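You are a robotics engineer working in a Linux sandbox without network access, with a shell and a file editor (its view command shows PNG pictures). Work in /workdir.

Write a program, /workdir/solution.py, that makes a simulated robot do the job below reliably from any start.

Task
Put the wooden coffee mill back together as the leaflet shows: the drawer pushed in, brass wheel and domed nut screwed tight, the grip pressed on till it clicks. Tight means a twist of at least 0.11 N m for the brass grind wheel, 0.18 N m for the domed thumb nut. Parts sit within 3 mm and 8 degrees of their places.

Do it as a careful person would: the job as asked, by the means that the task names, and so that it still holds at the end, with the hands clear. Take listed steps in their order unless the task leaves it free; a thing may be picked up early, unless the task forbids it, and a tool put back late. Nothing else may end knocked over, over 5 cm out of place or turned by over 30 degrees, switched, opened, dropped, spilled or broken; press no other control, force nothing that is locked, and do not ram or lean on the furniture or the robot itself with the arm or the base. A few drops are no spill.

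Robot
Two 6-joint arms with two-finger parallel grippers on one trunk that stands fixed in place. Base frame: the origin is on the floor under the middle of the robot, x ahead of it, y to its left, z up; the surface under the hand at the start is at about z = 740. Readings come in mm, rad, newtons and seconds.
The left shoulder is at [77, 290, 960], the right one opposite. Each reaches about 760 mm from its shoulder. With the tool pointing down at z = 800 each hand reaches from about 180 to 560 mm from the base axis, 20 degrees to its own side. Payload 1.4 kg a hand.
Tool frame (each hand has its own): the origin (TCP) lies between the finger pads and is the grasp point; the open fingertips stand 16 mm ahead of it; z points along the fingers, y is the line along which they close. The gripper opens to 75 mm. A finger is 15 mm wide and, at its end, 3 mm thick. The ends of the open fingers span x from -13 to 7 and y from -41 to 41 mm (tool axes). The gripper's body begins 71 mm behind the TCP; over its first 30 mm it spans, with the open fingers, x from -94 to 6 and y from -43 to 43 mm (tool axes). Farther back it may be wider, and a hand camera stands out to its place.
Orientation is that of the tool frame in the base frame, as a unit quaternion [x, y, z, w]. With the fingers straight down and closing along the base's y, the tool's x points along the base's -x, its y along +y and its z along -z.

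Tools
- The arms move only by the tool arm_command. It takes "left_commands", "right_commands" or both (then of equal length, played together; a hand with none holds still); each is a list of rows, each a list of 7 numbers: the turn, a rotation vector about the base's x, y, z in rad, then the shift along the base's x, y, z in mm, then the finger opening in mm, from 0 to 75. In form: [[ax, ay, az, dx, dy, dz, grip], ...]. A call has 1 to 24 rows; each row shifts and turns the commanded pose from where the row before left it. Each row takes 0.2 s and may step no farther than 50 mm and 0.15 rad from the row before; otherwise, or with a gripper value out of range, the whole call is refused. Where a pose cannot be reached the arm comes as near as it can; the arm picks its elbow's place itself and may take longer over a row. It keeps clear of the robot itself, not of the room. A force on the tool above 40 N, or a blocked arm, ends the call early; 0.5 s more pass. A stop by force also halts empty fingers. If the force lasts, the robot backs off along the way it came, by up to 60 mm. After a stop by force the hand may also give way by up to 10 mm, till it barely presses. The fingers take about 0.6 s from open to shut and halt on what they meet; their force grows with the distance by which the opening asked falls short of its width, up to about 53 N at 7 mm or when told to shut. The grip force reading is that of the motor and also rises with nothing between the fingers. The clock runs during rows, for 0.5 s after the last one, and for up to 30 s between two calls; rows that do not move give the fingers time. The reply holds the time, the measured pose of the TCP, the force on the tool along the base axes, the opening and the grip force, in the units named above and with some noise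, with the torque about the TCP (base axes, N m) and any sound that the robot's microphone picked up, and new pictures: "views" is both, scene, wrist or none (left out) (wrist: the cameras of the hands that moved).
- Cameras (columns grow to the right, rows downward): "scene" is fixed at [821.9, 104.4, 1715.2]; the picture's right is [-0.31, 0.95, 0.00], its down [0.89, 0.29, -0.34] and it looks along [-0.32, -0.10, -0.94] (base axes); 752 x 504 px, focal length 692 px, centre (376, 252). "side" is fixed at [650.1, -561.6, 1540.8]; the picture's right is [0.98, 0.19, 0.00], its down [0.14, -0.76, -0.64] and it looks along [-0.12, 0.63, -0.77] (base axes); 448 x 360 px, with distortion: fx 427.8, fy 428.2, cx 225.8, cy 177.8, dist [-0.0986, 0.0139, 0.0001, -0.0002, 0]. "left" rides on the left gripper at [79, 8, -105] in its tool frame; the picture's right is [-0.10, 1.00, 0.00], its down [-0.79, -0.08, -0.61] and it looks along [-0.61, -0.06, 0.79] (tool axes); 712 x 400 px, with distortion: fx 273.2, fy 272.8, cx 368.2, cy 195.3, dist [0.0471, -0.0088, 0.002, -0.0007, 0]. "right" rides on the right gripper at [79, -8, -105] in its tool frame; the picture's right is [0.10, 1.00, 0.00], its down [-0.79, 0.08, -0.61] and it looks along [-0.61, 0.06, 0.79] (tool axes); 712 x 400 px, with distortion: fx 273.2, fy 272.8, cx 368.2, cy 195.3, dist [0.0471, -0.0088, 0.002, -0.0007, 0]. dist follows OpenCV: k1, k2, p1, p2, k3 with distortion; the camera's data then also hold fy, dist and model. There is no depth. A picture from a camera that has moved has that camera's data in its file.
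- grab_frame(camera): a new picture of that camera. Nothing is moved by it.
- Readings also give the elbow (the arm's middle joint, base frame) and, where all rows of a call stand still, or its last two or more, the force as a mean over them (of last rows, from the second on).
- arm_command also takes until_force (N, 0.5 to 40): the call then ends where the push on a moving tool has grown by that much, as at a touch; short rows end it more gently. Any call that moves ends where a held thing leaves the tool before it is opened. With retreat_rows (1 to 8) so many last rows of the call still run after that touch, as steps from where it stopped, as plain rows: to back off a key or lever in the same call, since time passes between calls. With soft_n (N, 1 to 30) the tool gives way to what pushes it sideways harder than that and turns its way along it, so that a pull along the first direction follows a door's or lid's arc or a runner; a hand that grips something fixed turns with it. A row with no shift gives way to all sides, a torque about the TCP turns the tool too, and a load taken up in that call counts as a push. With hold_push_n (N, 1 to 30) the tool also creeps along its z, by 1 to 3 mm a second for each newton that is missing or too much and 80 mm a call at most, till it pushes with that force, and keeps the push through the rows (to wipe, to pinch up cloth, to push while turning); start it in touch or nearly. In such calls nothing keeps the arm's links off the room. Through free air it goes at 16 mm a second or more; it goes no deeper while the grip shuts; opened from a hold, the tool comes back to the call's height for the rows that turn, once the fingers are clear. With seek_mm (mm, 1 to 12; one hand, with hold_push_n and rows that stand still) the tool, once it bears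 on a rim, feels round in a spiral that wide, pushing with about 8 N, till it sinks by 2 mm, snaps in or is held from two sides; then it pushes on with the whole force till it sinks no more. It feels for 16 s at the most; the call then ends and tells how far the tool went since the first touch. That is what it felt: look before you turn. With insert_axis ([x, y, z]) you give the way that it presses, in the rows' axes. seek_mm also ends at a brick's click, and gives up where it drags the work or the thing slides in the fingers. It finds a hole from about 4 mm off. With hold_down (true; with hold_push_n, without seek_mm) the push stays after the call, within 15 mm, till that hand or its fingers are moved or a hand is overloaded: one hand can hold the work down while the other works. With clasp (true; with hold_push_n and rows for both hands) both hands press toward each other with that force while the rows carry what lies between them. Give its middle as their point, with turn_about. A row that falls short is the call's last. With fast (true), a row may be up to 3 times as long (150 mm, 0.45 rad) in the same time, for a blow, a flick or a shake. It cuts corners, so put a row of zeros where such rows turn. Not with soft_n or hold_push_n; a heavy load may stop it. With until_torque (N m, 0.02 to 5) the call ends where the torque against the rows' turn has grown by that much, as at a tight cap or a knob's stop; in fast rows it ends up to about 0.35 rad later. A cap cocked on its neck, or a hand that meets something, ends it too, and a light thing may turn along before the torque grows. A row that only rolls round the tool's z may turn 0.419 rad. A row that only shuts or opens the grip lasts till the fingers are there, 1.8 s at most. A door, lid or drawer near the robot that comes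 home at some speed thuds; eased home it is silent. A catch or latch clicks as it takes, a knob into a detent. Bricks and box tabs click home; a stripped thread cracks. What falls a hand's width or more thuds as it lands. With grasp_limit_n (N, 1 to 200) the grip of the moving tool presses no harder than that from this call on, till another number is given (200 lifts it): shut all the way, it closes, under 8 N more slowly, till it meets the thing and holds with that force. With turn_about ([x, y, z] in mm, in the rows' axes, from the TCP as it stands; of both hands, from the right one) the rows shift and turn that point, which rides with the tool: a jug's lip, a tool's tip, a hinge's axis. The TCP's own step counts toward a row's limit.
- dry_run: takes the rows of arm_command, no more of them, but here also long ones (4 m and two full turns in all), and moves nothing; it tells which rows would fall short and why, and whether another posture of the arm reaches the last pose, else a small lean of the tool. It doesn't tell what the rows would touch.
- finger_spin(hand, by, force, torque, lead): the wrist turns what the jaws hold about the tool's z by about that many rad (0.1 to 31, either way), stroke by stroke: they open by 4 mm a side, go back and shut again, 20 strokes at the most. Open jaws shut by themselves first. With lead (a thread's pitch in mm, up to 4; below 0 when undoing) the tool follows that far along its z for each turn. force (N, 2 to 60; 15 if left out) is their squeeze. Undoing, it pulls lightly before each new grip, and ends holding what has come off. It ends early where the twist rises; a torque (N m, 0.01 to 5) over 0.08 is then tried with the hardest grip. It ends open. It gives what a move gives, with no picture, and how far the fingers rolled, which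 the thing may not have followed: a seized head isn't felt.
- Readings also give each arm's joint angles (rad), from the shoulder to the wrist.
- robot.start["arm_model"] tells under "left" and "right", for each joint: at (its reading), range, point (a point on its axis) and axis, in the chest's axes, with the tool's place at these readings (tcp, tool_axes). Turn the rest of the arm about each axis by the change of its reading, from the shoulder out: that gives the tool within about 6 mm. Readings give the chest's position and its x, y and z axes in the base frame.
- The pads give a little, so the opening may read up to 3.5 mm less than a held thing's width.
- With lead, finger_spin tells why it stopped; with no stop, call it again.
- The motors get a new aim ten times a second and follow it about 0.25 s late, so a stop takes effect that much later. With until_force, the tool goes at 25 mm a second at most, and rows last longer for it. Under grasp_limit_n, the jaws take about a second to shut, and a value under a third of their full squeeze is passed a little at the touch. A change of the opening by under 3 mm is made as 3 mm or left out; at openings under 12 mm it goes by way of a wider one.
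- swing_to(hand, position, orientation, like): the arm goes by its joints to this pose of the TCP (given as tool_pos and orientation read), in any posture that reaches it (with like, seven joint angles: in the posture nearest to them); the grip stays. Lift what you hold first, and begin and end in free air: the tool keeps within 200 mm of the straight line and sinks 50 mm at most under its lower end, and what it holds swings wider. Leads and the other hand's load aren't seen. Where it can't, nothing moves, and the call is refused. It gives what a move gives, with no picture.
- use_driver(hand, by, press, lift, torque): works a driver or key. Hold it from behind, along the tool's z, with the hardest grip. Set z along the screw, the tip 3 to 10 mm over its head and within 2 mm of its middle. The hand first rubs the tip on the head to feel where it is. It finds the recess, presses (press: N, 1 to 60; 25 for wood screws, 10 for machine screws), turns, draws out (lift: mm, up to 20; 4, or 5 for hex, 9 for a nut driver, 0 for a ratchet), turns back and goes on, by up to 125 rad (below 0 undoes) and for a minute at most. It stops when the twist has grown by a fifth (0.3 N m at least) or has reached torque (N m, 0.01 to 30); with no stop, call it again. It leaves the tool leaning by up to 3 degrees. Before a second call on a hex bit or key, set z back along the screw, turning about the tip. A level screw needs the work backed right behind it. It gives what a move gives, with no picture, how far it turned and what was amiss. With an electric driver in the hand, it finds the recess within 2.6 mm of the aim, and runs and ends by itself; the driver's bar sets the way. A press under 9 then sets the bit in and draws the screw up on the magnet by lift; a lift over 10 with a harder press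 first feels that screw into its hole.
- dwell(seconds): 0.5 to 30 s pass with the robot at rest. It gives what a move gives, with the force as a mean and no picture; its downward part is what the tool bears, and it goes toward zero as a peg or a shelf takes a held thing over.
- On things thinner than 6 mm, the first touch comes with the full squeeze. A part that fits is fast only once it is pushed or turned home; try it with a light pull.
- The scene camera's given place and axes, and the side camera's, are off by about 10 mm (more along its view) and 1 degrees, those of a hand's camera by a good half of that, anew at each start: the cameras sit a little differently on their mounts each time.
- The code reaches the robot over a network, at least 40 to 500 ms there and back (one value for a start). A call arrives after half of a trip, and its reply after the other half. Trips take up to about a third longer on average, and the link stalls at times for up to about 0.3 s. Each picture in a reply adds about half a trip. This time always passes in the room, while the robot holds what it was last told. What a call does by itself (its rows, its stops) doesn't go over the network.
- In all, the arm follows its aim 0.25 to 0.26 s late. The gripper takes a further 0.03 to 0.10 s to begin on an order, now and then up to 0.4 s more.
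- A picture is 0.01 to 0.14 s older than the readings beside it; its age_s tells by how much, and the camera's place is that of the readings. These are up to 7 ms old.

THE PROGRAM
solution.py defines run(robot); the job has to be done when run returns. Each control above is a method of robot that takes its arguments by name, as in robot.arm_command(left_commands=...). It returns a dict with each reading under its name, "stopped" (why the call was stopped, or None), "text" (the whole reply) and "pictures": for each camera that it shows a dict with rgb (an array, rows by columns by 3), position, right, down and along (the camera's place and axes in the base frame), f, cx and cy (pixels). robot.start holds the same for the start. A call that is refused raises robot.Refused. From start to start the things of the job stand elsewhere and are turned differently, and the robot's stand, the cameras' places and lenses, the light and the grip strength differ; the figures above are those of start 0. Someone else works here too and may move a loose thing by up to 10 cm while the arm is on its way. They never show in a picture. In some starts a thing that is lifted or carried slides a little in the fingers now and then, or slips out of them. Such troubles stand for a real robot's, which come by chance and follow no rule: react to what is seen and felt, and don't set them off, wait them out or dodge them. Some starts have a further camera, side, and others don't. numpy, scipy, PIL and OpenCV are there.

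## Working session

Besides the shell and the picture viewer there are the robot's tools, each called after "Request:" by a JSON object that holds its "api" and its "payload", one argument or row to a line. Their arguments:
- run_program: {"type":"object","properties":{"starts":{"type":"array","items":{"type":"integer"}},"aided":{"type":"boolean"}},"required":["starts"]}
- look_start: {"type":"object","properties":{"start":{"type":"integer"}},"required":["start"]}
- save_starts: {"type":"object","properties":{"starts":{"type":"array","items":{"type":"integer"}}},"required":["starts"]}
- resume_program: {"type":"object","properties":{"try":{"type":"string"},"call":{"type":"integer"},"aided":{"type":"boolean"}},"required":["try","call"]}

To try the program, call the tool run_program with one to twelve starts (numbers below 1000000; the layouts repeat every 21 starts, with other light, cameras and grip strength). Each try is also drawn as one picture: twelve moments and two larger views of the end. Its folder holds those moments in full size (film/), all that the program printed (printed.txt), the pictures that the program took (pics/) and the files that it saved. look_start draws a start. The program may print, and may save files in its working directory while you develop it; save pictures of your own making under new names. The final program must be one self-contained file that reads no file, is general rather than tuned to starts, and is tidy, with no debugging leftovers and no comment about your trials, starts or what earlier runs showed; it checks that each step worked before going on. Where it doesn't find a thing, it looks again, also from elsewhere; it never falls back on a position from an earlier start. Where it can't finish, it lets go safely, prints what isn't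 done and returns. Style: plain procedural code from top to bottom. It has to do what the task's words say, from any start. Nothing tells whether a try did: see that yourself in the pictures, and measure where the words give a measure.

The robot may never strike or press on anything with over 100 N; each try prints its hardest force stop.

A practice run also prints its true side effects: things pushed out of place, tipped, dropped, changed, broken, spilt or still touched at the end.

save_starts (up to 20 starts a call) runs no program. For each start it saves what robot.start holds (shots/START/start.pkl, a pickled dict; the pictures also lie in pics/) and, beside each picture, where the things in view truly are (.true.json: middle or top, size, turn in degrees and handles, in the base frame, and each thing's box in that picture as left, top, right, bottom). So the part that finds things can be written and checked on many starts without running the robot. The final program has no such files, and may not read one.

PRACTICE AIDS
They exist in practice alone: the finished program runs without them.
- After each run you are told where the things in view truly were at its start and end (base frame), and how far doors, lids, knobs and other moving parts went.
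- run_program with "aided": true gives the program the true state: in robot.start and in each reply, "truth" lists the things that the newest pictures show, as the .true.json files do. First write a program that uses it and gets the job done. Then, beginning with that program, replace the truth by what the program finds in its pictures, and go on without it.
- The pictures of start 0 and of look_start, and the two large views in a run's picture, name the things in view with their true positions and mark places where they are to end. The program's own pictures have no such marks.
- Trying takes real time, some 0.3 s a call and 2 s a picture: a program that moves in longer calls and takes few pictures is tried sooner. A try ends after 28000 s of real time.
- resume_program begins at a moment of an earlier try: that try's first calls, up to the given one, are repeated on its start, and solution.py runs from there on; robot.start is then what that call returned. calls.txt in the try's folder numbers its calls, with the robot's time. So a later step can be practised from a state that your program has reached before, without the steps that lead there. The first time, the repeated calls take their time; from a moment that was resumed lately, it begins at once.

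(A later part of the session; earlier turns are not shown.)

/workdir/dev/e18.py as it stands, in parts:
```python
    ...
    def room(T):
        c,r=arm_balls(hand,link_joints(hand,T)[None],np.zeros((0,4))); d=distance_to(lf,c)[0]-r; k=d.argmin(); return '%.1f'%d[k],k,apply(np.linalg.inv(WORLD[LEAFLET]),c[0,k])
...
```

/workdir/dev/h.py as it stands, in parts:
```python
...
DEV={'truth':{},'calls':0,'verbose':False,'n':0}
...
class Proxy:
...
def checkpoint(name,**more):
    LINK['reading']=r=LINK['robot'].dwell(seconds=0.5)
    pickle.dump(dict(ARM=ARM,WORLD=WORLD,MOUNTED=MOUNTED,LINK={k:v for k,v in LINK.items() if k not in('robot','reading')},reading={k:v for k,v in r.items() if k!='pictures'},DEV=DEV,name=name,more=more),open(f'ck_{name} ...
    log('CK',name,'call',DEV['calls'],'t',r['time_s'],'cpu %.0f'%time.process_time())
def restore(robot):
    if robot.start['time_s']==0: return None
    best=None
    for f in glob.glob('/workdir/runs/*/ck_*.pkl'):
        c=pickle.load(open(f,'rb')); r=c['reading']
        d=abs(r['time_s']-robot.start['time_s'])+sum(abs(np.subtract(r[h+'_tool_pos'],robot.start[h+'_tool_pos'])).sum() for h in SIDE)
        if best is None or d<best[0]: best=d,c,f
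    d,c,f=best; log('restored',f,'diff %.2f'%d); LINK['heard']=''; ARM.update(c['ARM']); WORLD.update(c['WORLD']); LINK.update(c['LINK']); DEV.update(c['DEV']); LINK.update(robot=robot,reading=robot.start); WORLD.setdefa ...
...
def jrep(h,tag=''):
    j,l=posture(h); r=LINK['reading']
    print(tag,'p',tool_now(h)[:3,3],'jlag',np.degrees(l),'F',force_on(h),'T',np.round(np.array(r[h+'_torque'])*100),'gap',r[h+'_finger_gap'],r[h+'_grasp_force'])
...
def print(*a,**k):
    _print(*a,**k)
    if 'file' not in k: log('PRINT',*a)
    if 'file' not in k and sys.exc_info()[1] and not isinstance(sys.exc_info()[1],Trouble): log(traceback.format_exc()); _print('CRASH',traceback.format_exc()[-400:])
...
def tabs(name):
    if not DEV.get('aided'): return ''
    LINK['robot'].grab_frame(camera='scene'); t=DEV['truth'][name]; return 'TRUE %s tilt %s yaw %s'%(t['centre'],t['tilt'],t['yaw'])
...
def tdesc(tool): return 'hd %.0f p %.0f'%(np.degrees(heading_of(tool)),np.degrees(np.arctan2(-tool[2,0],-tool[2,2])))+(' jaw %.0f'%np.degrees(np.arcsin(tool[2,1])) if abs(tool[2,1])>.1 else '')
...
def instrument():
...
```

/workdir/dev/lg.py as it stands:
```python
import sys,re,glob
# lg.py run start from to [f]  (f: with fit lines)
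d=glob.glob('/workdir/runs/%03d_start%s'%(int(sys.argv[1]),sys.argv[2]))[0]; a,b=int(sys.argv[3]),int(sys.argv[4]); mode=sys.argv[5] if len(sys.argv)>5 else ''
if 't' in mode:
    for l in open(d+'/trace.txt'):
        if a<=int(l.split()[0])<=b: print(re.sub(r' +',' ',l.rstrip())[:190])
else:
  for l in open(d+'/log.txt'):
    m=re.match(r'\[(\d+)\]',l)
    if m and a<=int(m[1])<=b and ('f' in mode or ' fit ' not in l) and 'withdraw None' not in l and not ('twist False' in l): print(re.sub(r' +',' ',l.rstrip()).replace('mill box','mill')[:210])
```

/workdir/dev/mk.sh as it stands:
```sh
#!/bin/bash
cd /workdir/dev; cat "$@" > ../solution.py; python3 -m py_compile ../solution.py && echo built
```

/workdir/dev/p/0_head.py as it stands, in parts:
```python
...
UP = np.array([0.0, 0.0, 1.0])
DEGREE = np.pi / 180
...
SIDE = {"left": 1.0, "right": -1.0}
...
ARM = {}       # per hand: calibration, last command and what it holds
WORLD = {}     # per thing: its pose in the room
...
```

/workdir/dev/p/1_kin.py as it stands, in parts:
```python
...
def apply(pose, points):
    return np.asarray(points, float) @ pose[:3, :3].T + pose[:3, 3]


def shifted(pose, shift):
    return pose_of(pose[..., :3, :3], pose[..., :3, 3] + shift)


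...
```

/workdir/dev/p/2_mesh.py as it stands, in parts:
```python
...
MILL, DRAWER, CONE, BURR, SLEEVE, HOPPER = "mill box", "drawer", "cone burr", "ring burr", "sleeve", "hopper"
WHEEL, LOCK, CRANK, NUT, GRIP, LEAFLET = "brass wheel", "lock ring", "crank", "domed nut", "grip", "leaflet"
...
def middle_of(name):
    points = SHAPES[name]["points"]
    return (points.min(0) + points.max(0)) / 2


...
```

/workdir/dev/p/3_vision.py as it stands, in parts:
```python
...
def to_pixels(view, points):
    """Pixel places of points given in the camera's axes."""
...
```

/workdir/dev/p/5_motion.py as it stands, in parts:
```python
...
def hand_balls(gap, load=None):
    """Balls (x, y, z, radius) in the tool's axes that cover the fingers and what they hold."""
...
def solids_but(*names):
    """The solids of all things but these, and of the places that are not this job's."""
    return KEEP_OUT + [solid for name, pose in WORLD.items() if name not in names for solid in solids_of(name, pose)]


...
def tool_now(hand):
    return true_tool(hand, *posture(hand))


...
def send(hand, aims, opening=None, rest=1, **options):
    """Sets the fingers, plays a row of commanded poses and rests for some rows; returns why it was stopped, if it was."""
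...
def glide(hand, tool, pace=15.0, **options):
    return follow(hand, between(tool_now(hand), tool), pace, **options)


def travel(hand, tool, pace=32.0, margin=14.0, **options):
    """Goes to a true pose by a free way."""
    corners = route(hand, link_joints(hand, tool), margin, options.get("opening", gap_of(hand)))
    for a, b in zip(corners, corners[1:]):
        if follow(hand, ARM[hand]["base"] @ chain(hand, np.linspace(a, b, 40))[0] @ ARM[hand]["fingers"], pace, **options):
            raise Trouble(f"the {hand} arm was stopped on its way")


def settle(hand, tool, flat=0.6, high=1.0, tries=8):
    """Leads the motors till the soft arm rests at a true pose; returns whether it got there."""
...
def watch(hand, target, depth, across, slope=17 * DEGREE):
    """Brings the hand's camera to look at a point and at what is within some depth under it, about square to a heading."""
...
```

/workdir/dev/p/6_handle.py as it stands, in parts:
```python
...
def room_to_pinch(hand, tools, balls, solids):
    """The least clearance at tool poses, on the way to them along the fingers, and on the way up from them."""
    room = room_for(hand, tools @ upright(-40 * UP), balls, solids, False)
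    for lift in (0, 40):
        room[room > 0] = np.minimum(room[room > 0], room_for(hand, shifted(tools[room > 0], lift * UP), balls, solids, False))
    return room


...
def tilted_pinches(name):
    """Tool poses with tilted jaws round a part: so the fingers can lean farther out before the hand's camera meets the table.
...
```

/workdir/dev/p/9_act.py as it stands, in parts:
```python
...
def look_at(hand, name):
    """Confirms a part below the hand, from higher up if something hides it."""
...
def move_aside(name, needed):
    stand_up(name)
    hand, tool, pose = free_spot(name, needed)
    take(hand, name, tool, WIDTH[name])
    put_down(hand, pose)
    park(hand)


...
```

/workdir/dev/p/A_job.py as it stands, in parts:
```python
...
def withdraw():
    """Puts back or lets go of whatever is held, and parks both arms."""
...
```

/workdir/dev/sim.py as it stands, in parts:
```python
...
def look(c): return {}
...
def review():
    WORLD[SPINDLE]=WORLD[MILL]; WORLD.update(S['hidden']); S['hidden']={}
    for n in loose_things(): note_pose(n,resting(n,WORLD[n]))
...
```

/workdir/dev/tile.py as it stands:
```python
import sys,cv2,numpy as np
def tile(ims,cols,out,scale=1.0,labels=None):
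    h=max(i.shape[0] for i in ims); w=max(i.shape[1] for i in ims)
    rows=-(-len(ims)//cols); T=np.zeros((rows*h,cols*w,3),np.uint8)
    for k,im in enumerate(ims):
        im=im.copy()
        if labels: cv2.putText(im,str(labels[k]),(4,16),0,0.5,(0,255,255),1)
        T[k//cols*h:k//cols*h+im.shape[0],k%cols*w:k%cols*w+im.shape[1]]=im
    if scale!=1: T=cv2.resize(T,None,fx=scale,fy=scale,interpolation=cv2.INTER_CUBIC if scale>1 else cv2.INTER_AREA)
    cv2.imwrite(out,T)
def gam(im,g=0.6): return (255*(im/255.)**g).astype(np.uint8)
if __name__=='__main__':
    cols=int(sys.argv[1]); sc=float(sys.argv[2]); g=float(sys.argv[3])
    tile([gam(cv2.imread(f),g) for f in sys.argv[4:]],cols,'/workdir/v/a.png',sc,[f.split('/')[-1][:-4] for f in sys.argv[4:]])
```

```bash
cd /workdir/dev; python3 lg.py 073 102 100 260 f | grep -v "fit [2-9]" | grep -E "take|fit 1 domed|shut at|unsettled|try|FAIL" | head -50; grep -E "settle|shut_on|glide" ../runs/073_start102/trace.txt | sed -n 8,30p; cat p/4_calib.py
```

```text
[101] fit 1 domed nut 0.92/49 d[-0.1 -3.2 -0.5] 0.0
[101] fit 1 domed nut 0.90/49 d[ 1.2 -2.9 -0.5] 0.0
[105] shut at [13.8 -6.8 17.9]
[107] PRINT FAIL the fingers have missed the domed nut TRUE [713.0, 16.0, 751.0] tilt 0 yaw 122.0
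[111] fit 1 domed nut 0.41/27 d[ 1. 0.2 -0. ] 0.0
[136] PRINT try hd -68 p 57 jaw 30 [720.6 20.5] TRUE [713.0, 23.0, 751.0] tilt 0 yaw 117.0
[136] take domed nut left hd -68 p 57 jaw 30 [720.6 20.5 740.2] lean 0 cpu 71
[138] fit 1 domed nut 0.93/58 d[ 1.8 -5.7 -0.9] 0.0
[138] fit 1 domed nut 0.97/62 d[ 2.8 -5.9 -0.7] 0.0
[144] shut at [15.5 -8.9 17.4]
[146] PRINT FAIL the fingers have missed the domed nut TRUE [717.0, 29.0, 751.0] tilt 0 yaw 112.0
[150] fit 1 domed nut 0.25/28 d[ 0.6 -0.4 -0. ] 0.0
[175] PRINT try hd -49 p 55 jaw 21 [724.7 38.1] TRUE [716.0, 41.0, 751.0] tilt 0 yaw 109.0
[175] take domed nut left hd -49 p 55 jaw 21 [724.7 38.1 740.1] lean 0 cpu 142
[177] fit 1 domed nut 0.95/64 d[ 1.7 -2.3 -0.9] 0.0
[177] fit 1 domed nut 0.95/64 d[ 1.7 -2.3 -0.9] 0.0
[182] shut at [13.7 -5.4 17.6]
[184] PRINT FAIL the fingers have missed the domed nut TRUE [720.0, 53.0, 751.0] tilt 0 yaw 82.0
[188] fit 1 domed nut 0.24/29 d[0.6 1.3 0. ] 0.0
[213] PRINT try hd 7 p 54 jaw -25 [731. 71.] TRUE [722.0, 74.0, 751.0] tilt 0 yaw 75.0
[213] take domed nut left hd 7 p 54 jaw -25 [731. 71. 740.1] lean 0 cpu 212
[215] fit 1 domed nut 0.92/66 d[ 3. 0.1 -0.4] 0.0
[215] fit 1 domed nut 0.92/66 d[ 3. 0.1 -0.4] 0.0
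[222] shut at [13.9 7.5 17.9]
[224] PRINT FAIL the fingers have missed the domed nut TRUE [715.0, 54.0, 751.0] tilt 0 yaw 69.0
[228] fit 1 domed nut 0.30/27 d[ 0.2 -2.1 -0. ] 0.0
[253] PRINT try hd 6 p 51 jaw -28 [724.2 50.6] TRUE [715.0, 54.0, 751.0] tilt 0 yaw 69.0
[253] take domed nut left hd 6 p 51 jaw -28 [724.2 50.6 740. ] lean 0 cpu 269
[255] fit 1 domed nut 0.96/67 d[ 3.2 0.4 -1. ] 0.0
[255] fit 1 domed nut 0.95/66 d[ 4.3 0.4 -0.9] 0.0
[258] shut at [13.7 9.5 19. ]
[260] PRINT FAIL the fingers have missed the domed nut TRUE [715.0, 39.0, 751.0] tilt 0 yaw 40.0
94 follow glide r 7 t 210.0 [ 661.5 -234.6  773.5] hd 20 p 56 lag [-2.3  0.3 -1.6] 0.6 F [-1.3 -0.7 -0.2] gap 29.0 50.5
96 follow glide r 7 t 213.2 [ 660.4 -234.6  810.5] hd 20 p 56 lag [-1.8  0.  -6.6] 0.7 F [ 0.2  0.1 -1.1] gap 41.0 0.1
102 follow glide l 13 t 227.7 [704.4  12.9 766.6] hd -61 p 56 jaw 26 lag [0.7 1.1 3.2] 0.3 F [-0.1  0.5  0.1] gap 40.0 0.0
103 follow glide l 10 t 230.3 [706.8  10.2 764.2] hd -61 p 57 jaw 26 lag [0.7 1.1 2.6] 0.4 F [-0.7  0.7  1. ] gap 40.0 0.1
104 settle g l 7 t 232.3 [707.2   9.7 763.3] hd -61 p 56 jaw 25 lag [1.3 1.1 2.8] 0.3 F [0.  0.5 1. ] gap 40.0 0.0
105 follow glide l 11 t 235.1 [707.7   9.1 761.6] hd -61 p 57 jaw 26 lag [ 2.2 -0.9  8. ] 0.6 F [-1.  -0.1  1.7] gap 40.0 0.1
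106 shut_on g l 8 t 237.7 [711.3   6.9 767.5] hd -61 p 58 jaw 27 lag [ 5.9 -3.2 13.8] 2.3 F [ 1.1 -0.9  0.4] gap 0.0 39.4
139 follow glide l 13 t 342.6 [714.1  24.7 766.7] hd -68 p 57 jaw 31 lag [1.5 1.  3. ] 0.5 F [ 0.1 -0.7 -0.2] gap 40.0 0.0
140 follow glide l 10 t 345.2 [716.5  23.3 765.3] hd -68 p 57 jaw 31 lag [1.5 1.9 3.4] 0.6 F [-1.1  0.7  0.9] gap 40.0 0.0
141 settle g l 7 t 347.3 [715.6  19.1 764.6] hd -68 p 57 jaw 30 lag [2.2 0.5 4.6] 0.6 F [-0.6  0.5  0. ] gap 40.0 0.0
142 settle g l 7 t 349.3 [714.9  19.7 763. ] hd -68 p 57 jaw 31 lag [ 1.  -0.5  2. ] 0.6 F [ 0.   0.1 -0.1] gap 40.0 0.1
143 settle g l 7 t 351.3 [714.7  20.5 763.1] hd -68 p 57 jaw 30 lag [ 0.  -0.9  0.5] 0.2 F [-0.6 -0.3 -0.4] gap 40.0 0.0
144 follow glide l 11 t 354.1 [716.5  19.2 762.9] hd -68 p 58 jaw 31 lag [ 1.  -1.3  6. ] 0.4 F [-0.4 -0.1  1.6] gap 40.0 0.1
145 shut_on g l 8 t 356.5 [718.5  17.9 765.9] hd -68 p 58 jaw 31 lag [ 3.1 -2.6  8.8] 1.3 F [-0.5 -0.1  0.7] gap 0.0 39.5
178 follow glide l 13 t 463.8 [717.   42.8 765.6] hd -49 p 56 jaw 21 lag [1.4 0.8 3.4] 0.4 F [-0.9  0.7  0.4] gap 39.6 0.0
179 follow glide l 10 t 466.4 [719.8  40.9 764.1] hd -49 p 56 jaw 21 lag [1.5 1.  3.9] 0.3 F [ 0.6  0.3 -0.8] gap 39.6 0.2
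180 settle g l 7 t 468.4 [718.   38.9 760.7] hd -49 p 55 jaw 21 lag [1.6 0.6 3.9] 0.5 F [-0.1  0.  -0.5] gap 39.6 0.0
181 settle g l 7 t 470.4 [718.   39.5 760.6] hd -49 p 55 jaw 21 lag [1.3 0.  4.2] 0.6 F [-0.8  0.5  1.3] gap 39.6 0.1
182 follow glide l 9 t 472.8 [719.9  39.1 760.9] hd -49 p 55 jaw 21 lag [ 1.6 -0.4  5.6] 0.4 F [-1.  -0.1  0.4] gap 39.6 0.1
183 shut_on g l 8 t 475.4 [720.7  37.2 763.2] hd -49 p 56 jaw 21 lag [ 2.4 -2.3  7.8] 0.9 F [ 0.3 -0.2  1.1] gap 0.0 39.1
216 follow glide l 13 t 581.4 [721.5  72.3 766.6] hd 7 p 55 jaw -25 lag [-0.3 -1.6  2.7] 0.6 F [-1.7  0.   0. ] gap 40.0 0.0
217 follow glide l 10 t 584.0 [726.1  72.5 765.1] hd 7 p 54 jaw -25 lag [ 0.6 -1.8  3.3] 0.4 F [-1.4 -0.3  0.6] gap 40.0 0.0
218 settle g l 7 t 586.0 [725.9  73.1 764.7] hd 7 p 54 jaw -25 lag [ 1.  -2.9  5.5] 0.6 F [ 0.7 -0.4 -0.2] gap 40.0 0.0
# ---------------------------------------------------------------- calibration

def picture_features(view):
    """Distinct points of a picture, as directions from the camera, and their descriptors."""
    sift = cv2.SIFT_create(1500, 3, 0.02, 10, 1.6, enable_precise_upscale=True)
    mask = view["free"].copy()
    for triangles in view["fingers"][view["camera"]]:
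        blot(mask, view, triangles.reshape(-1, 3), 20)
    keys, words = sift.detectAndCompute(cv2.cvtColor(view["rgb"], cv2.COLOR_RGB2GRAY), mask)
    if words is None:
        return np.zeros((0, 2)), np.zeros((0, 128), np.float32)
    return to_rays(view, np.array([key.pt for key in keys]))[:, :2], np.sqrt(words / words.sum(1, keepdims=True))


def point_tracks(views):
    """Points seen in three pictures or more: each sighting's picture, point and direction."""
    features = [picture_features(view) for view in views]
    first = np.r_[0, np.cumsum([len(rays) for rays, _ in features])]
    pairs = []
    for i, j in zip(*np.tril_indices(len(views), -1)):
        (rays_i, words_i), (rays_j, words_j) = features[i], features[j]
        if min(len(rays_i), len(rays_j)) < 20:
            continue
        likeness = words_i @ words_j.T
        rows, best = np.arange(len(rays_i)), likeness.argmax(1)
        mutual, top = likeness.argmax(0)[best] == rows, likeness[rows, best]
        likeness[rows, best] = 0
        rows = rows[mutual & (1 - top < 0.56 * (1 - likeness.max(1)))]
        if len(rows) < 15:
            continue
        found, agrees = cv2.findEssentialMat(rays_i[rows], rays_j[best[rows]], np.eye(3), cv2.USAC_MAGSAC, 0.999, 0.003)
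        if found is not None and (agrees > 0).sum() >= 14:
            rows = rows[agrees[:, 0] > 0]
            pairs.append([first[i] + rows, first[j] + best[rows]])
    if not pairs:
        raise Trouble("the hand cameras see too little to be calibrated")
    pairs = np.concatenate(pairs, axis=1)
    count, point = connected_components(sparse.coo_matrix((np.ones(pairs.shape[1]), pairs), (first[-1],) * 2), False)
    picture = np.repeat(np.arange(len(views)), np.diff(first))
    times = np.bincount(point)
    pictures = np.bincount(np.unique(np.c_[point, picture], axis=0)[:, 0], minlength=count)
    keep = ((times >= 3) & (times == pictures))[point]
    return picture[keep], np.unique(point[keep], return_inverse=True)[1], np.vstack([rays for rays, _ in features])[keep]


def summed(index, values, count):
    total = np.zeros((count,) + values.shape[1:])
    np.add.at(total, index, values)
    return total


def modelled_cameras(views, errors):
    """The cameras' poses for the arms' errors, and how they change with these."""
    poses, slopes = [], np.zeros((len(views), 6, 2, errors.shape[1]))
    for k, view in enumerate(views):
        hand, which = view["camera"], list(SIDE).index(view["camera"])
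        varied = errors[which] + 1e-5 * np.eye(errors.shape[1] + 1, errors.shape[1])
        links = view["joints"] + joint_error(varied, gravity_load(hand, view["joints"]), view["lag"])
        pose = base_of(hand, varied) @ chain(hand, links)[0] @ mount_of(hand, varied)
        poses.append(pose[-1])
        slopes[k, :, which] = step_between(pose[-1], pose[:-1]).T / 1e-5
    return np.array(poses), slopes.reshape(6 * len(views), -1)


def calibrate(views):
    """Finds both arms' errors, and the views' poses, by bundle adjustment."""
    picture, point, seen = point_tracks(views)
    count, size = point.max() + 1, len(views)
    usual, variance = np.tile(USUAL_ERRORS, 2), np.tile(ERROR_SPREAD, 2) ** 2
    errors = usual.copy()
    poses = modelled_cameras(views, errors.reshape(2, -1))[0]
    middle = poses[:, :3, 3].mean(0)

    # Points are kept as unit 4-vectors, so that far ones do no harm.
    eyes = (poses[picture, :3, 3] - middle) / 300
    rays = np.einsum("nij,nj->ni", poses[picture, :3, :3], np.c_[seen, np.ones(len(seen))])
    rays /= np.linalg.norm(rays, axis=1, keepdims=True)
    across = np.eye(3) - rays[:, :, None] * rays[:, None]
    meeting = np.linalg.solve(summed(point, across, count) + 1e-9 * np.eye(3), summed(point, across @ eyes[..., None], count))[..., 0]
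    eye, ray = (summed(point, v, count) / np.bincount(point)[:, None] for v in (eyes, rays))
    depth = ((meeting - eye) * ray).sum(1, keepdims=True)
    points = np.c_[eye + ray * np.where(depth < 0.3, 7, np.minimum(depth, 10)), np.ones(count)]

    for turn in range(36):
        points /= np.linalg.norm(points, axis=1, keepdims=True)
        tangent = np.swapaxes(np.linalg.svd(points[:, None])[2][:, 1:], 1, 2)
        eyes, axes, nearness = (poses[picture, :3, 3] - middle) / 300, poses[picture, :3, :3], points[point, 3:]
        sight = points[point, :3] - nearness * eyes
        local = np.einsum("nji,nj->ni", axes, sight)
        depth = np.maximum(local[:, 2:], 1e-3)
        miss = 273 * (local[:, :2] / depth - seen)
        slope = np.concatenate([np.broadcast_to(np.eye(2), (len(seen), 2, 2)), -(local[:, :2] / depth)[..., None]], 2)
        slope = 273 / depth[..., None] * slope @ np.swapaxes(axes, 1, 2)
        by_pose = np.concatenate([-slope * nearness[..., None] / 300, np.cross(slope, sight[:, None])], 2)
        by_point = np.concatenate([slope, -slope @ eyes[..., None]], 2) @ tangent[point]
        distance = np.linalg.norm(miss, axis=1)
        weight = (local[:, 2] > 1e-3) / (1 + (distance / max(0.5, 30 * 0.8 ** turn)) ** 2) ** (1 if turn < 26 else 2) / 0.4 ** 2
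        pose_rows, point_rows = (np.swapaxes(v, 1, 2) * weight[:, None, None] for v in (by_pose, by_point))
        point_system = summed(point, point_rows @ by_point, count)
        damping = 1 + 1e-4 * (turn < 28) * np.trace(point_system, axis1=1, axis2=2)
        point_inverse = np.linalg.inv(point_system + np.eye(3) * damping[:, None, None])
        point_pull = summed(point, point_rows @ miss[..., None], count)
        coupling = np.zeros((size, 6, count, 3))
        coupling[picture, :, point] = pose_rows @ by_point
        coupling = coupling.reshape(6 * size, count, 3)
        reduced = np.einsum("anj,njk->ank", coupling, point_inverse, optimize=True).reshape(6 * size, -1)
        system = linalg.block_diag(*summed(picture, pose_rows @ by_pose, size)) - reduced @ coupling.reshape(6 * size, -1).T
        pull = summed(picture, pose_rows @ miss[..., None], size).ravel() - reduced @ point_pull.ravel()

        # The arm model ties the cameras together; its errors follow from where the cameras come to lie.
        modelled, slopes = modelled_cameras(views, errors.reshape(2, -1))
        tie = np.linalg.inv(slopes * variance @ slopes.T + np.diag(np.tile(POSE_SLACK, size) ** 2))
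        stray = step_between(modelled, poses).ravel() + slopes @ (errors - usual)
        step = -np.linalg.solve(system + tie, pull + tie @ stray)
        errors = usual + variance * (slopes.T @ tie @ (stray + step))
        poses = nudged(poses, step.reshape(size, 6))
        move = -point_inverse @ (point_pull + np.tensordot(step, coupling, 1)[..., None])
        points += (tangent @ move)[..., 0] * np.minimum(1, 0.2 / (np.linalg.norm(move, axis=1) + 1e-9))

    agreeing = np.bincount(picture[distance < 1], minlength=size)
    if any(sum(number > 25 for view, number in zip(views, agreeing) if view["camera"] == hand) < 9 for hand in SIDE):
        raise Trouble("too few pictures of the hand cameras agree")
    for hand, found in zip(SIDE, errors.reshape(2, -1)):
        ARM[hand].update(errors=found, base=base_of(hand, found))
    for view, pose in zip(views, poses):
        view["pose"] = pose
```

```bash
cd /workdir/dev; cat > e26.py <<'E'
def snap(tag):
    v=look('right'); DEV['n']+=1; p=to_pixels(v,apply(np.linalg.inv(v['pose']),tool_now('left')[:3,3][None]))[0].astype(int)
    im=v['rgb'][...,::-1]; x0,y0=np.clip(p[0]-130,0,712-260),np.clip(p[1]-80,0,400-160)
    cv2.imwrite('sn_%03d_%s.png'%(DEV['n'],tag),cv2.resize(im[y0:y0+160,x0:x0+260],None,fx=3,fy=3,interpolation=cv2.INTER_CUBIC)); jrep('left',tag)
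def run(robot):
    robot=Proxy(robot); done=restore(robot); DEV['aided']=True; instrument()
    for h in SIDE: ARM[h]['avoid']=np.inf
    withdraw(); review(); m=apply(WORLD[NUT],middle_of(NUT)); need=np.c_[[m,m+[-80,35,0],m+[-150,60,0]],[125,125,100]]
    move_aside(GRIP,need); move_aside(DRAWER,need); checkpoint('clear'); hand='left'
    for lo,hi in ((.2,.39),):
        w,tools=tilted_pinches(NUT); room=room_to_pinch('left',tools,hand_balls(w+14),solids_but(NUT)); s=abs(tools[:,2,1])
        tool=tools[(np.minimum(room,4)-10*s).argmax()]; print('try',tdesc(tool),WORLD[NUT][:2,3],room.max(),tabs(NUT)); back=-tool[:3,2]
        tool=shifted(tool,3*UP); hold=np.linalg.inv(tool)@WORLD[NUT]
        travel(hand, shifted(tool, 40 * back), opening=w + 14, rest=2); look_at(hand,NUT)
        tool = WORLD[NUT] @ np.linalg.inv(hold)
        glide(hand, shifted(tool, 4 * back), 10); glide(hand, tool, 3); settle(hand, tool, 1.0, 1.0, 4)
        watch('right',WORLD[NUT][:3,3]+[-20,10,15],0,-25*DEGREE,10*DEGREE); snap('open')
        glide(hand,shifted(tool,-3*UP),3); snap('down')
        for g in (33,29,25,21,15): send(hand,[],g,rest=2); snap('g%d'%g); print(tabs(NUT))
        send(hand,[],40,rest=2); glide(hand,shifted(tool,40*back))
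    withdraw()
E
./mk.sh p/*.py h.py e26.py
```

```text
built
```

Request:
{"api": "resume_program", "payload": {
  "try": "runs/072_start102",
  "call": 80,
  "aided": true
}}

```text
start 102: the program ran to its end; ended at 308 s after 68 calls; force stops 0; side effects: none; picture: runs/074_start102/film.png
truly, at the start (base frame, mm): table mill box middle [455.0, 8.0, 835.0], turned 84.0 degrees; cone burr middle [606.0, -44.0, 753.0], turned 65.0 degrees; ring burr middle [450.0, -113.0, 750.0], turned 92.0 degrees; white sleeve middle [534.0, -182.0, 751.0], turned 77.0 degrees; green hopper middle [442.0, -228.0, 764.0], turned 79.0 degrees; red lock ring middle [407.0, 204.0, 744.0], turned 111.0 degrees; black crank middle [511.0, 188.0, 751.0], turned 72.0 degrees; grounds tray middle [711.0, -83.0, 759.0], turned 10.0 degrees; brass grind wheel middle [431.0, 126.0, 746.0], turned 59.0 degrees; domed thumb nut middle [705.0, 9.0, 751.0], turned 127.0 degrees; wooden crank grip middle [631.0, 97.0, 759.0], turned 76.0 degrees; leaflet middle [261.0, -10.0, 873.0], turned 90.0 degrees; leaflet middle [261.0, -620.0, 873.0], turned 90.0 degrees; blue clock rim middle [490.0, -415.0, 749.0], turned 90.0 degrees; tide clock case middle [515.0, -620.0, 760.0], turned 90.0 degrees
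truly, at the end (base frame, mm): table mill box middle [455.0, 8.0, 835.0], turned 84.0 degrees; cone burr middle [606.0, -44.0, 753.0], turned 65.0 degrees; ring burr middle [450.0, -113.0, 750.0], turned 92.0 degrees; white sleeve middle [534.0, -182.0, 751.0], turned 77.0 degrees; green hopper middle [442.0, -228.0, 764.0], turned 79.0 degrees; red lock ring middle [407.0, 204.0, 744.0], turned 111.0 degrees; black crank middle [511.0, 188.0, 751.0], turned 72.0 degrees; grounds tray middle [650.0, -194.0, 759.0], turned 21.0 degrees; brass grind wheel middle [431.0, 126.0, 746.0], turned 59.0 degrees; domed thumb nut middle [705.0, 9.0, 751.0], turned 127.0 degrees; wooden crank grip middle [613.0, 243.0, 759.0], turned 92.0 degrees; blue clock rim middle [490.0, -415.0, 749.0], turned 90.0 degrees; leaflet middle [261.0, -620.0, 873.0], turned 90.0 degrees; red clock hand middle [634.0, -393.0, 746.0], turned 160.0 degrees; tide clock case middle [515.0, -620.0, 760.0], turned 90.0 degrees; clock cell middle [644.0, -485.0, 755.0], turned 90.0 degrees
try hd -20 p 62 [714.1   7.4] 4.7819366455078125 TRUE [705.0, 9.0, 751.0] tilt 0 yaw 127.0
open p [705.7   4.1 770.2] jlag [ 0.5  6.6  2.4 -7.8  0.4 -0.1] F [-11.4   4.1  22.4] T [135. 360.   2.] gap 39.1 0.1
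down p [707.4   5.4 772.7] jlag [ 0.1  1.7  1.4 -2.4  0.2  0.1] F [-2.4  1.1  6.5] T [ 38. 110.  -4.] gap 39.1 0.0
g33 p [707.5   5.6 772.6] jlag [ 0.1  1.7  1.5 -2.4  0.2  0.1] F [-2.8  0.9  6.6] T [ 33. 106.  -4.] gap 33.1 0.0
TRUE [705.0, 9.0, 751.0] tilt 0 yaw 127.0
g29 p [707.6   5.7 772.6] jlag [ 0.1  1.7  1.4 -2.4  0.2  0.1] F [-2.8  1.1  6.4] T [ 36. 104.   0.] gap 29.2 0.0
TRUE [705.0, 9.0, 751.0] tilt 0 yaw 127.0
g25 p [707.6   5.7 772.6] jlag [ 0.1  1.7  1.4 -2.4  0.2  0.1] F [-2.9  1.1  6.5] T [ 38. 100.   1.] gap 25.0 0.1
TRUE [705.0, 9.0, 751.0] tilt 0 yaw 127.0
g21 p [706.9   5.2 773.3] jlag [ 0.2  2.2  0.5 -1.6  0.2  0. ] F [-2.3  1.   6.7] T [ 40. 114.  -1.] gap 21.1 0.0
TRUE [705.0, 9.0, 751.0] tilt 0 yaw 127.0
g15 p [707.    5.3 773.3] jlag [ 0.2  2.1  0.5 -1.7  0.1 -0. ] F [-2.8  1.2  6.4] T [ 37. 102.  -5.] gap 15.1 0.0
TRUE [705.0, 9.0, 751.0] tilt 0 yaw 127.0
```

```bash
cd /workdir/dev; grep CK ../runs/074_start102/log.txt; sed -i 's/tool=tools\[(np.minimum(room,4)-10\*s).argmax()\]/tool=tools[(np.minimum(room,3)-20*s-100*(room<1)).argmax()]/' e26.py; sed -i 's/^    move_aside(GRIP,need); move_aside(DRAWER,need); checkpoint(.clear.); hand=.left./    hand="left"/' e26.py; ./mk.sh p/*.py h.py e26.py
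```

```text
[113] CK clear call 113 t 245.6 cpu 2
built
```

Request:
{"api": "resume_program", "payload": {
  "try": "runs/074_start102",
  "call": 113,
  "aided": true
}}

```text
start 102: the program ran to its end; ended at 300 s after 35 calls; force stops 0; side effects: none; picture: runs/075_start102/film.png
truly, at the start (base frame, mm): table mill box middle [455.0, 8.0, 835.0], turned 84.0 degrees; cone burr middle [606.0, -44.0, 753.0], turned 65.0 degrees; ring burr middle [450.0, -113.0, 750.0], turned 92.0 degrees; white sleeve middle [534.0, -182.0, 751.0], turned 77.0 degrees; green hopper middle [442.0, -228.0, 764.0], turned 79.0 degrees; red lock ring middle [407.0, 204.0, 744.0], turned 111.0 degrees; black crank middle [511.0, 188.0, 751.0], turned 72.0 degrees; grounds tray middle [711.0, -83.0, 759.0], turned 10.0 degrees; brass grind wheel middle [431.0, 126.0, 746.0], turned 59.0 degrees; domed thumb nut middle [705.0, 9.0, 751.0], turned 127.0 degrees; wooden crank grip middle [631.0, 97.0, 759.0], turned 76.0 degrees; leaflet middle [261.0, -10.0, 873.0], turned 90.0 degrees; leaflet middle [261.0, -620.0, 873.0], turned 90.0 degrees; blue clock rim middle [490.0, -415.0, 749.0], turned 90.0 degrees; tide clock case middle [515.0, -620.0, 760.0], turned 90.0 degrees
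truly, at the end (base frame, mm): table mill box middle [455.0, 8.0, 835.0], turned 84.0 degrees; cone burr middle [606.0, -44.0, 753.0], turned 65.0 degrees; ring burr middle [450.0, -113.0, 750.0], turned 92.0 degrees; white sleeve middle [534.0, -182.0, 751.0], turned 77.0 degrees; green hopper middle [442.0, -228.0, 764.0], turned 79.0 degrees; red lock ring middle [407.0, 204.0, 744.0], turned 111.0 degrees; black crank middle [511.0, 188.0, 751.0], turned 72.0 degrees; grounds tray middle [650.0, -194.0, 759.0], turned 21.0 degrees; brass grind wheel middle [431.0, 126.0, 746.0], turned 59.0 degrees; domed thumb nut middle [707.0, 18.0, 751.0], turned 120.0 degrees; wooden crank grip middle [613.0, 243.0, 759.0], turned 92.0 degrees; blue clock rim middle [490.0, -415.0, 749.0], turned 90.0 degrees; leaflet middle [261.0, -620.0, 873.0], turned 90.0 degrees; red clock hand middle [634.0, -393.0, 746.0], turned 160.0 degrees; tide clock case middle [515.0, -620.0, 760.0], turned 90.0 degrees; clock cell middle [644.0, -485.0, 755.0], turned 90.0 degrees
try hd -61 p 56 jaw 26 [714.1   7.4] 4.785675048828125 TRUE [705.0, 9.0, 751.0] tilt 0 yaw 127.0
open p [709.2   7.3 761.3] jlag [-0.1  0.4 -0.4  0.6  0.2 -0.2] F [-0.1 -0.1  0.5] T [ 1. -1.  2.] gap 39.1 0.1
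down p [709.4   7.6 761.4] jlag [-0.   0.3 -0.1  0.2 -0.  -0.1] F [-0.5  0.5  0.6] T [2. 3. 2.] gap 39.1 0.1
g33 p [708.9   7.7 760.3] jlag [-0.   0.3 -0.1  0.1  0.  -0.1] F [-0.5  0.2  0.3] T [-1.  3. -2.] gap 33.1 0.1
TRUE [705.0, 9.0, 751.0] tilt 0 yaw 127.0
g29 p [708.8   7.6 760.1] jlag [-0.  -0.   0.7 -0.7  0.  -0.2] F [-0.9  0.3  0.2] T [ 2.  1. -1.] gap 29.2 0.1
TRUE [705.0, 9.0, 751.0] tilt 0 yaw 127.0
g25 p [709.7   6.1 762.4] jlag [-0.   0.1  0.5  0.   0.4 -0.3] F [ 0.7 -0.2  0.2] T [ 3. -1.  1.] gap 25.4 0.4
TRUE [708.0, 15.0, 751.0] tilt 0 yaw 128.0
g21 p [710.3   6.  762.8] jlag [ 0.   0.7 -1.3  2.1  0.1 -0. ] F [ 1.2 -0.5  0.1] T [ 0. -1. -3.] gap 21.2 0.0
TRUE [708.0, 15.0, 751.0] tilt 0 yaw 128.0
g15 p [711.2   5.9 764.6] jlag [ 0.   0.1  0.6  0.3  0.1 -0.3] F [ 0.6 -0.1  0.4] T [-2.  2. -1.] gap 15.5 0.1
TRUE [708.0, 17.0, 751.0] tilt 0 yaw 118.0
```

```bash
cd /workdir/dev; python3 tile.py 3 0.66 0.8 ../runs/075_start102/sn_*_{open,down,g29,g25,g21,g15}.png
```

```text
(no output)
```

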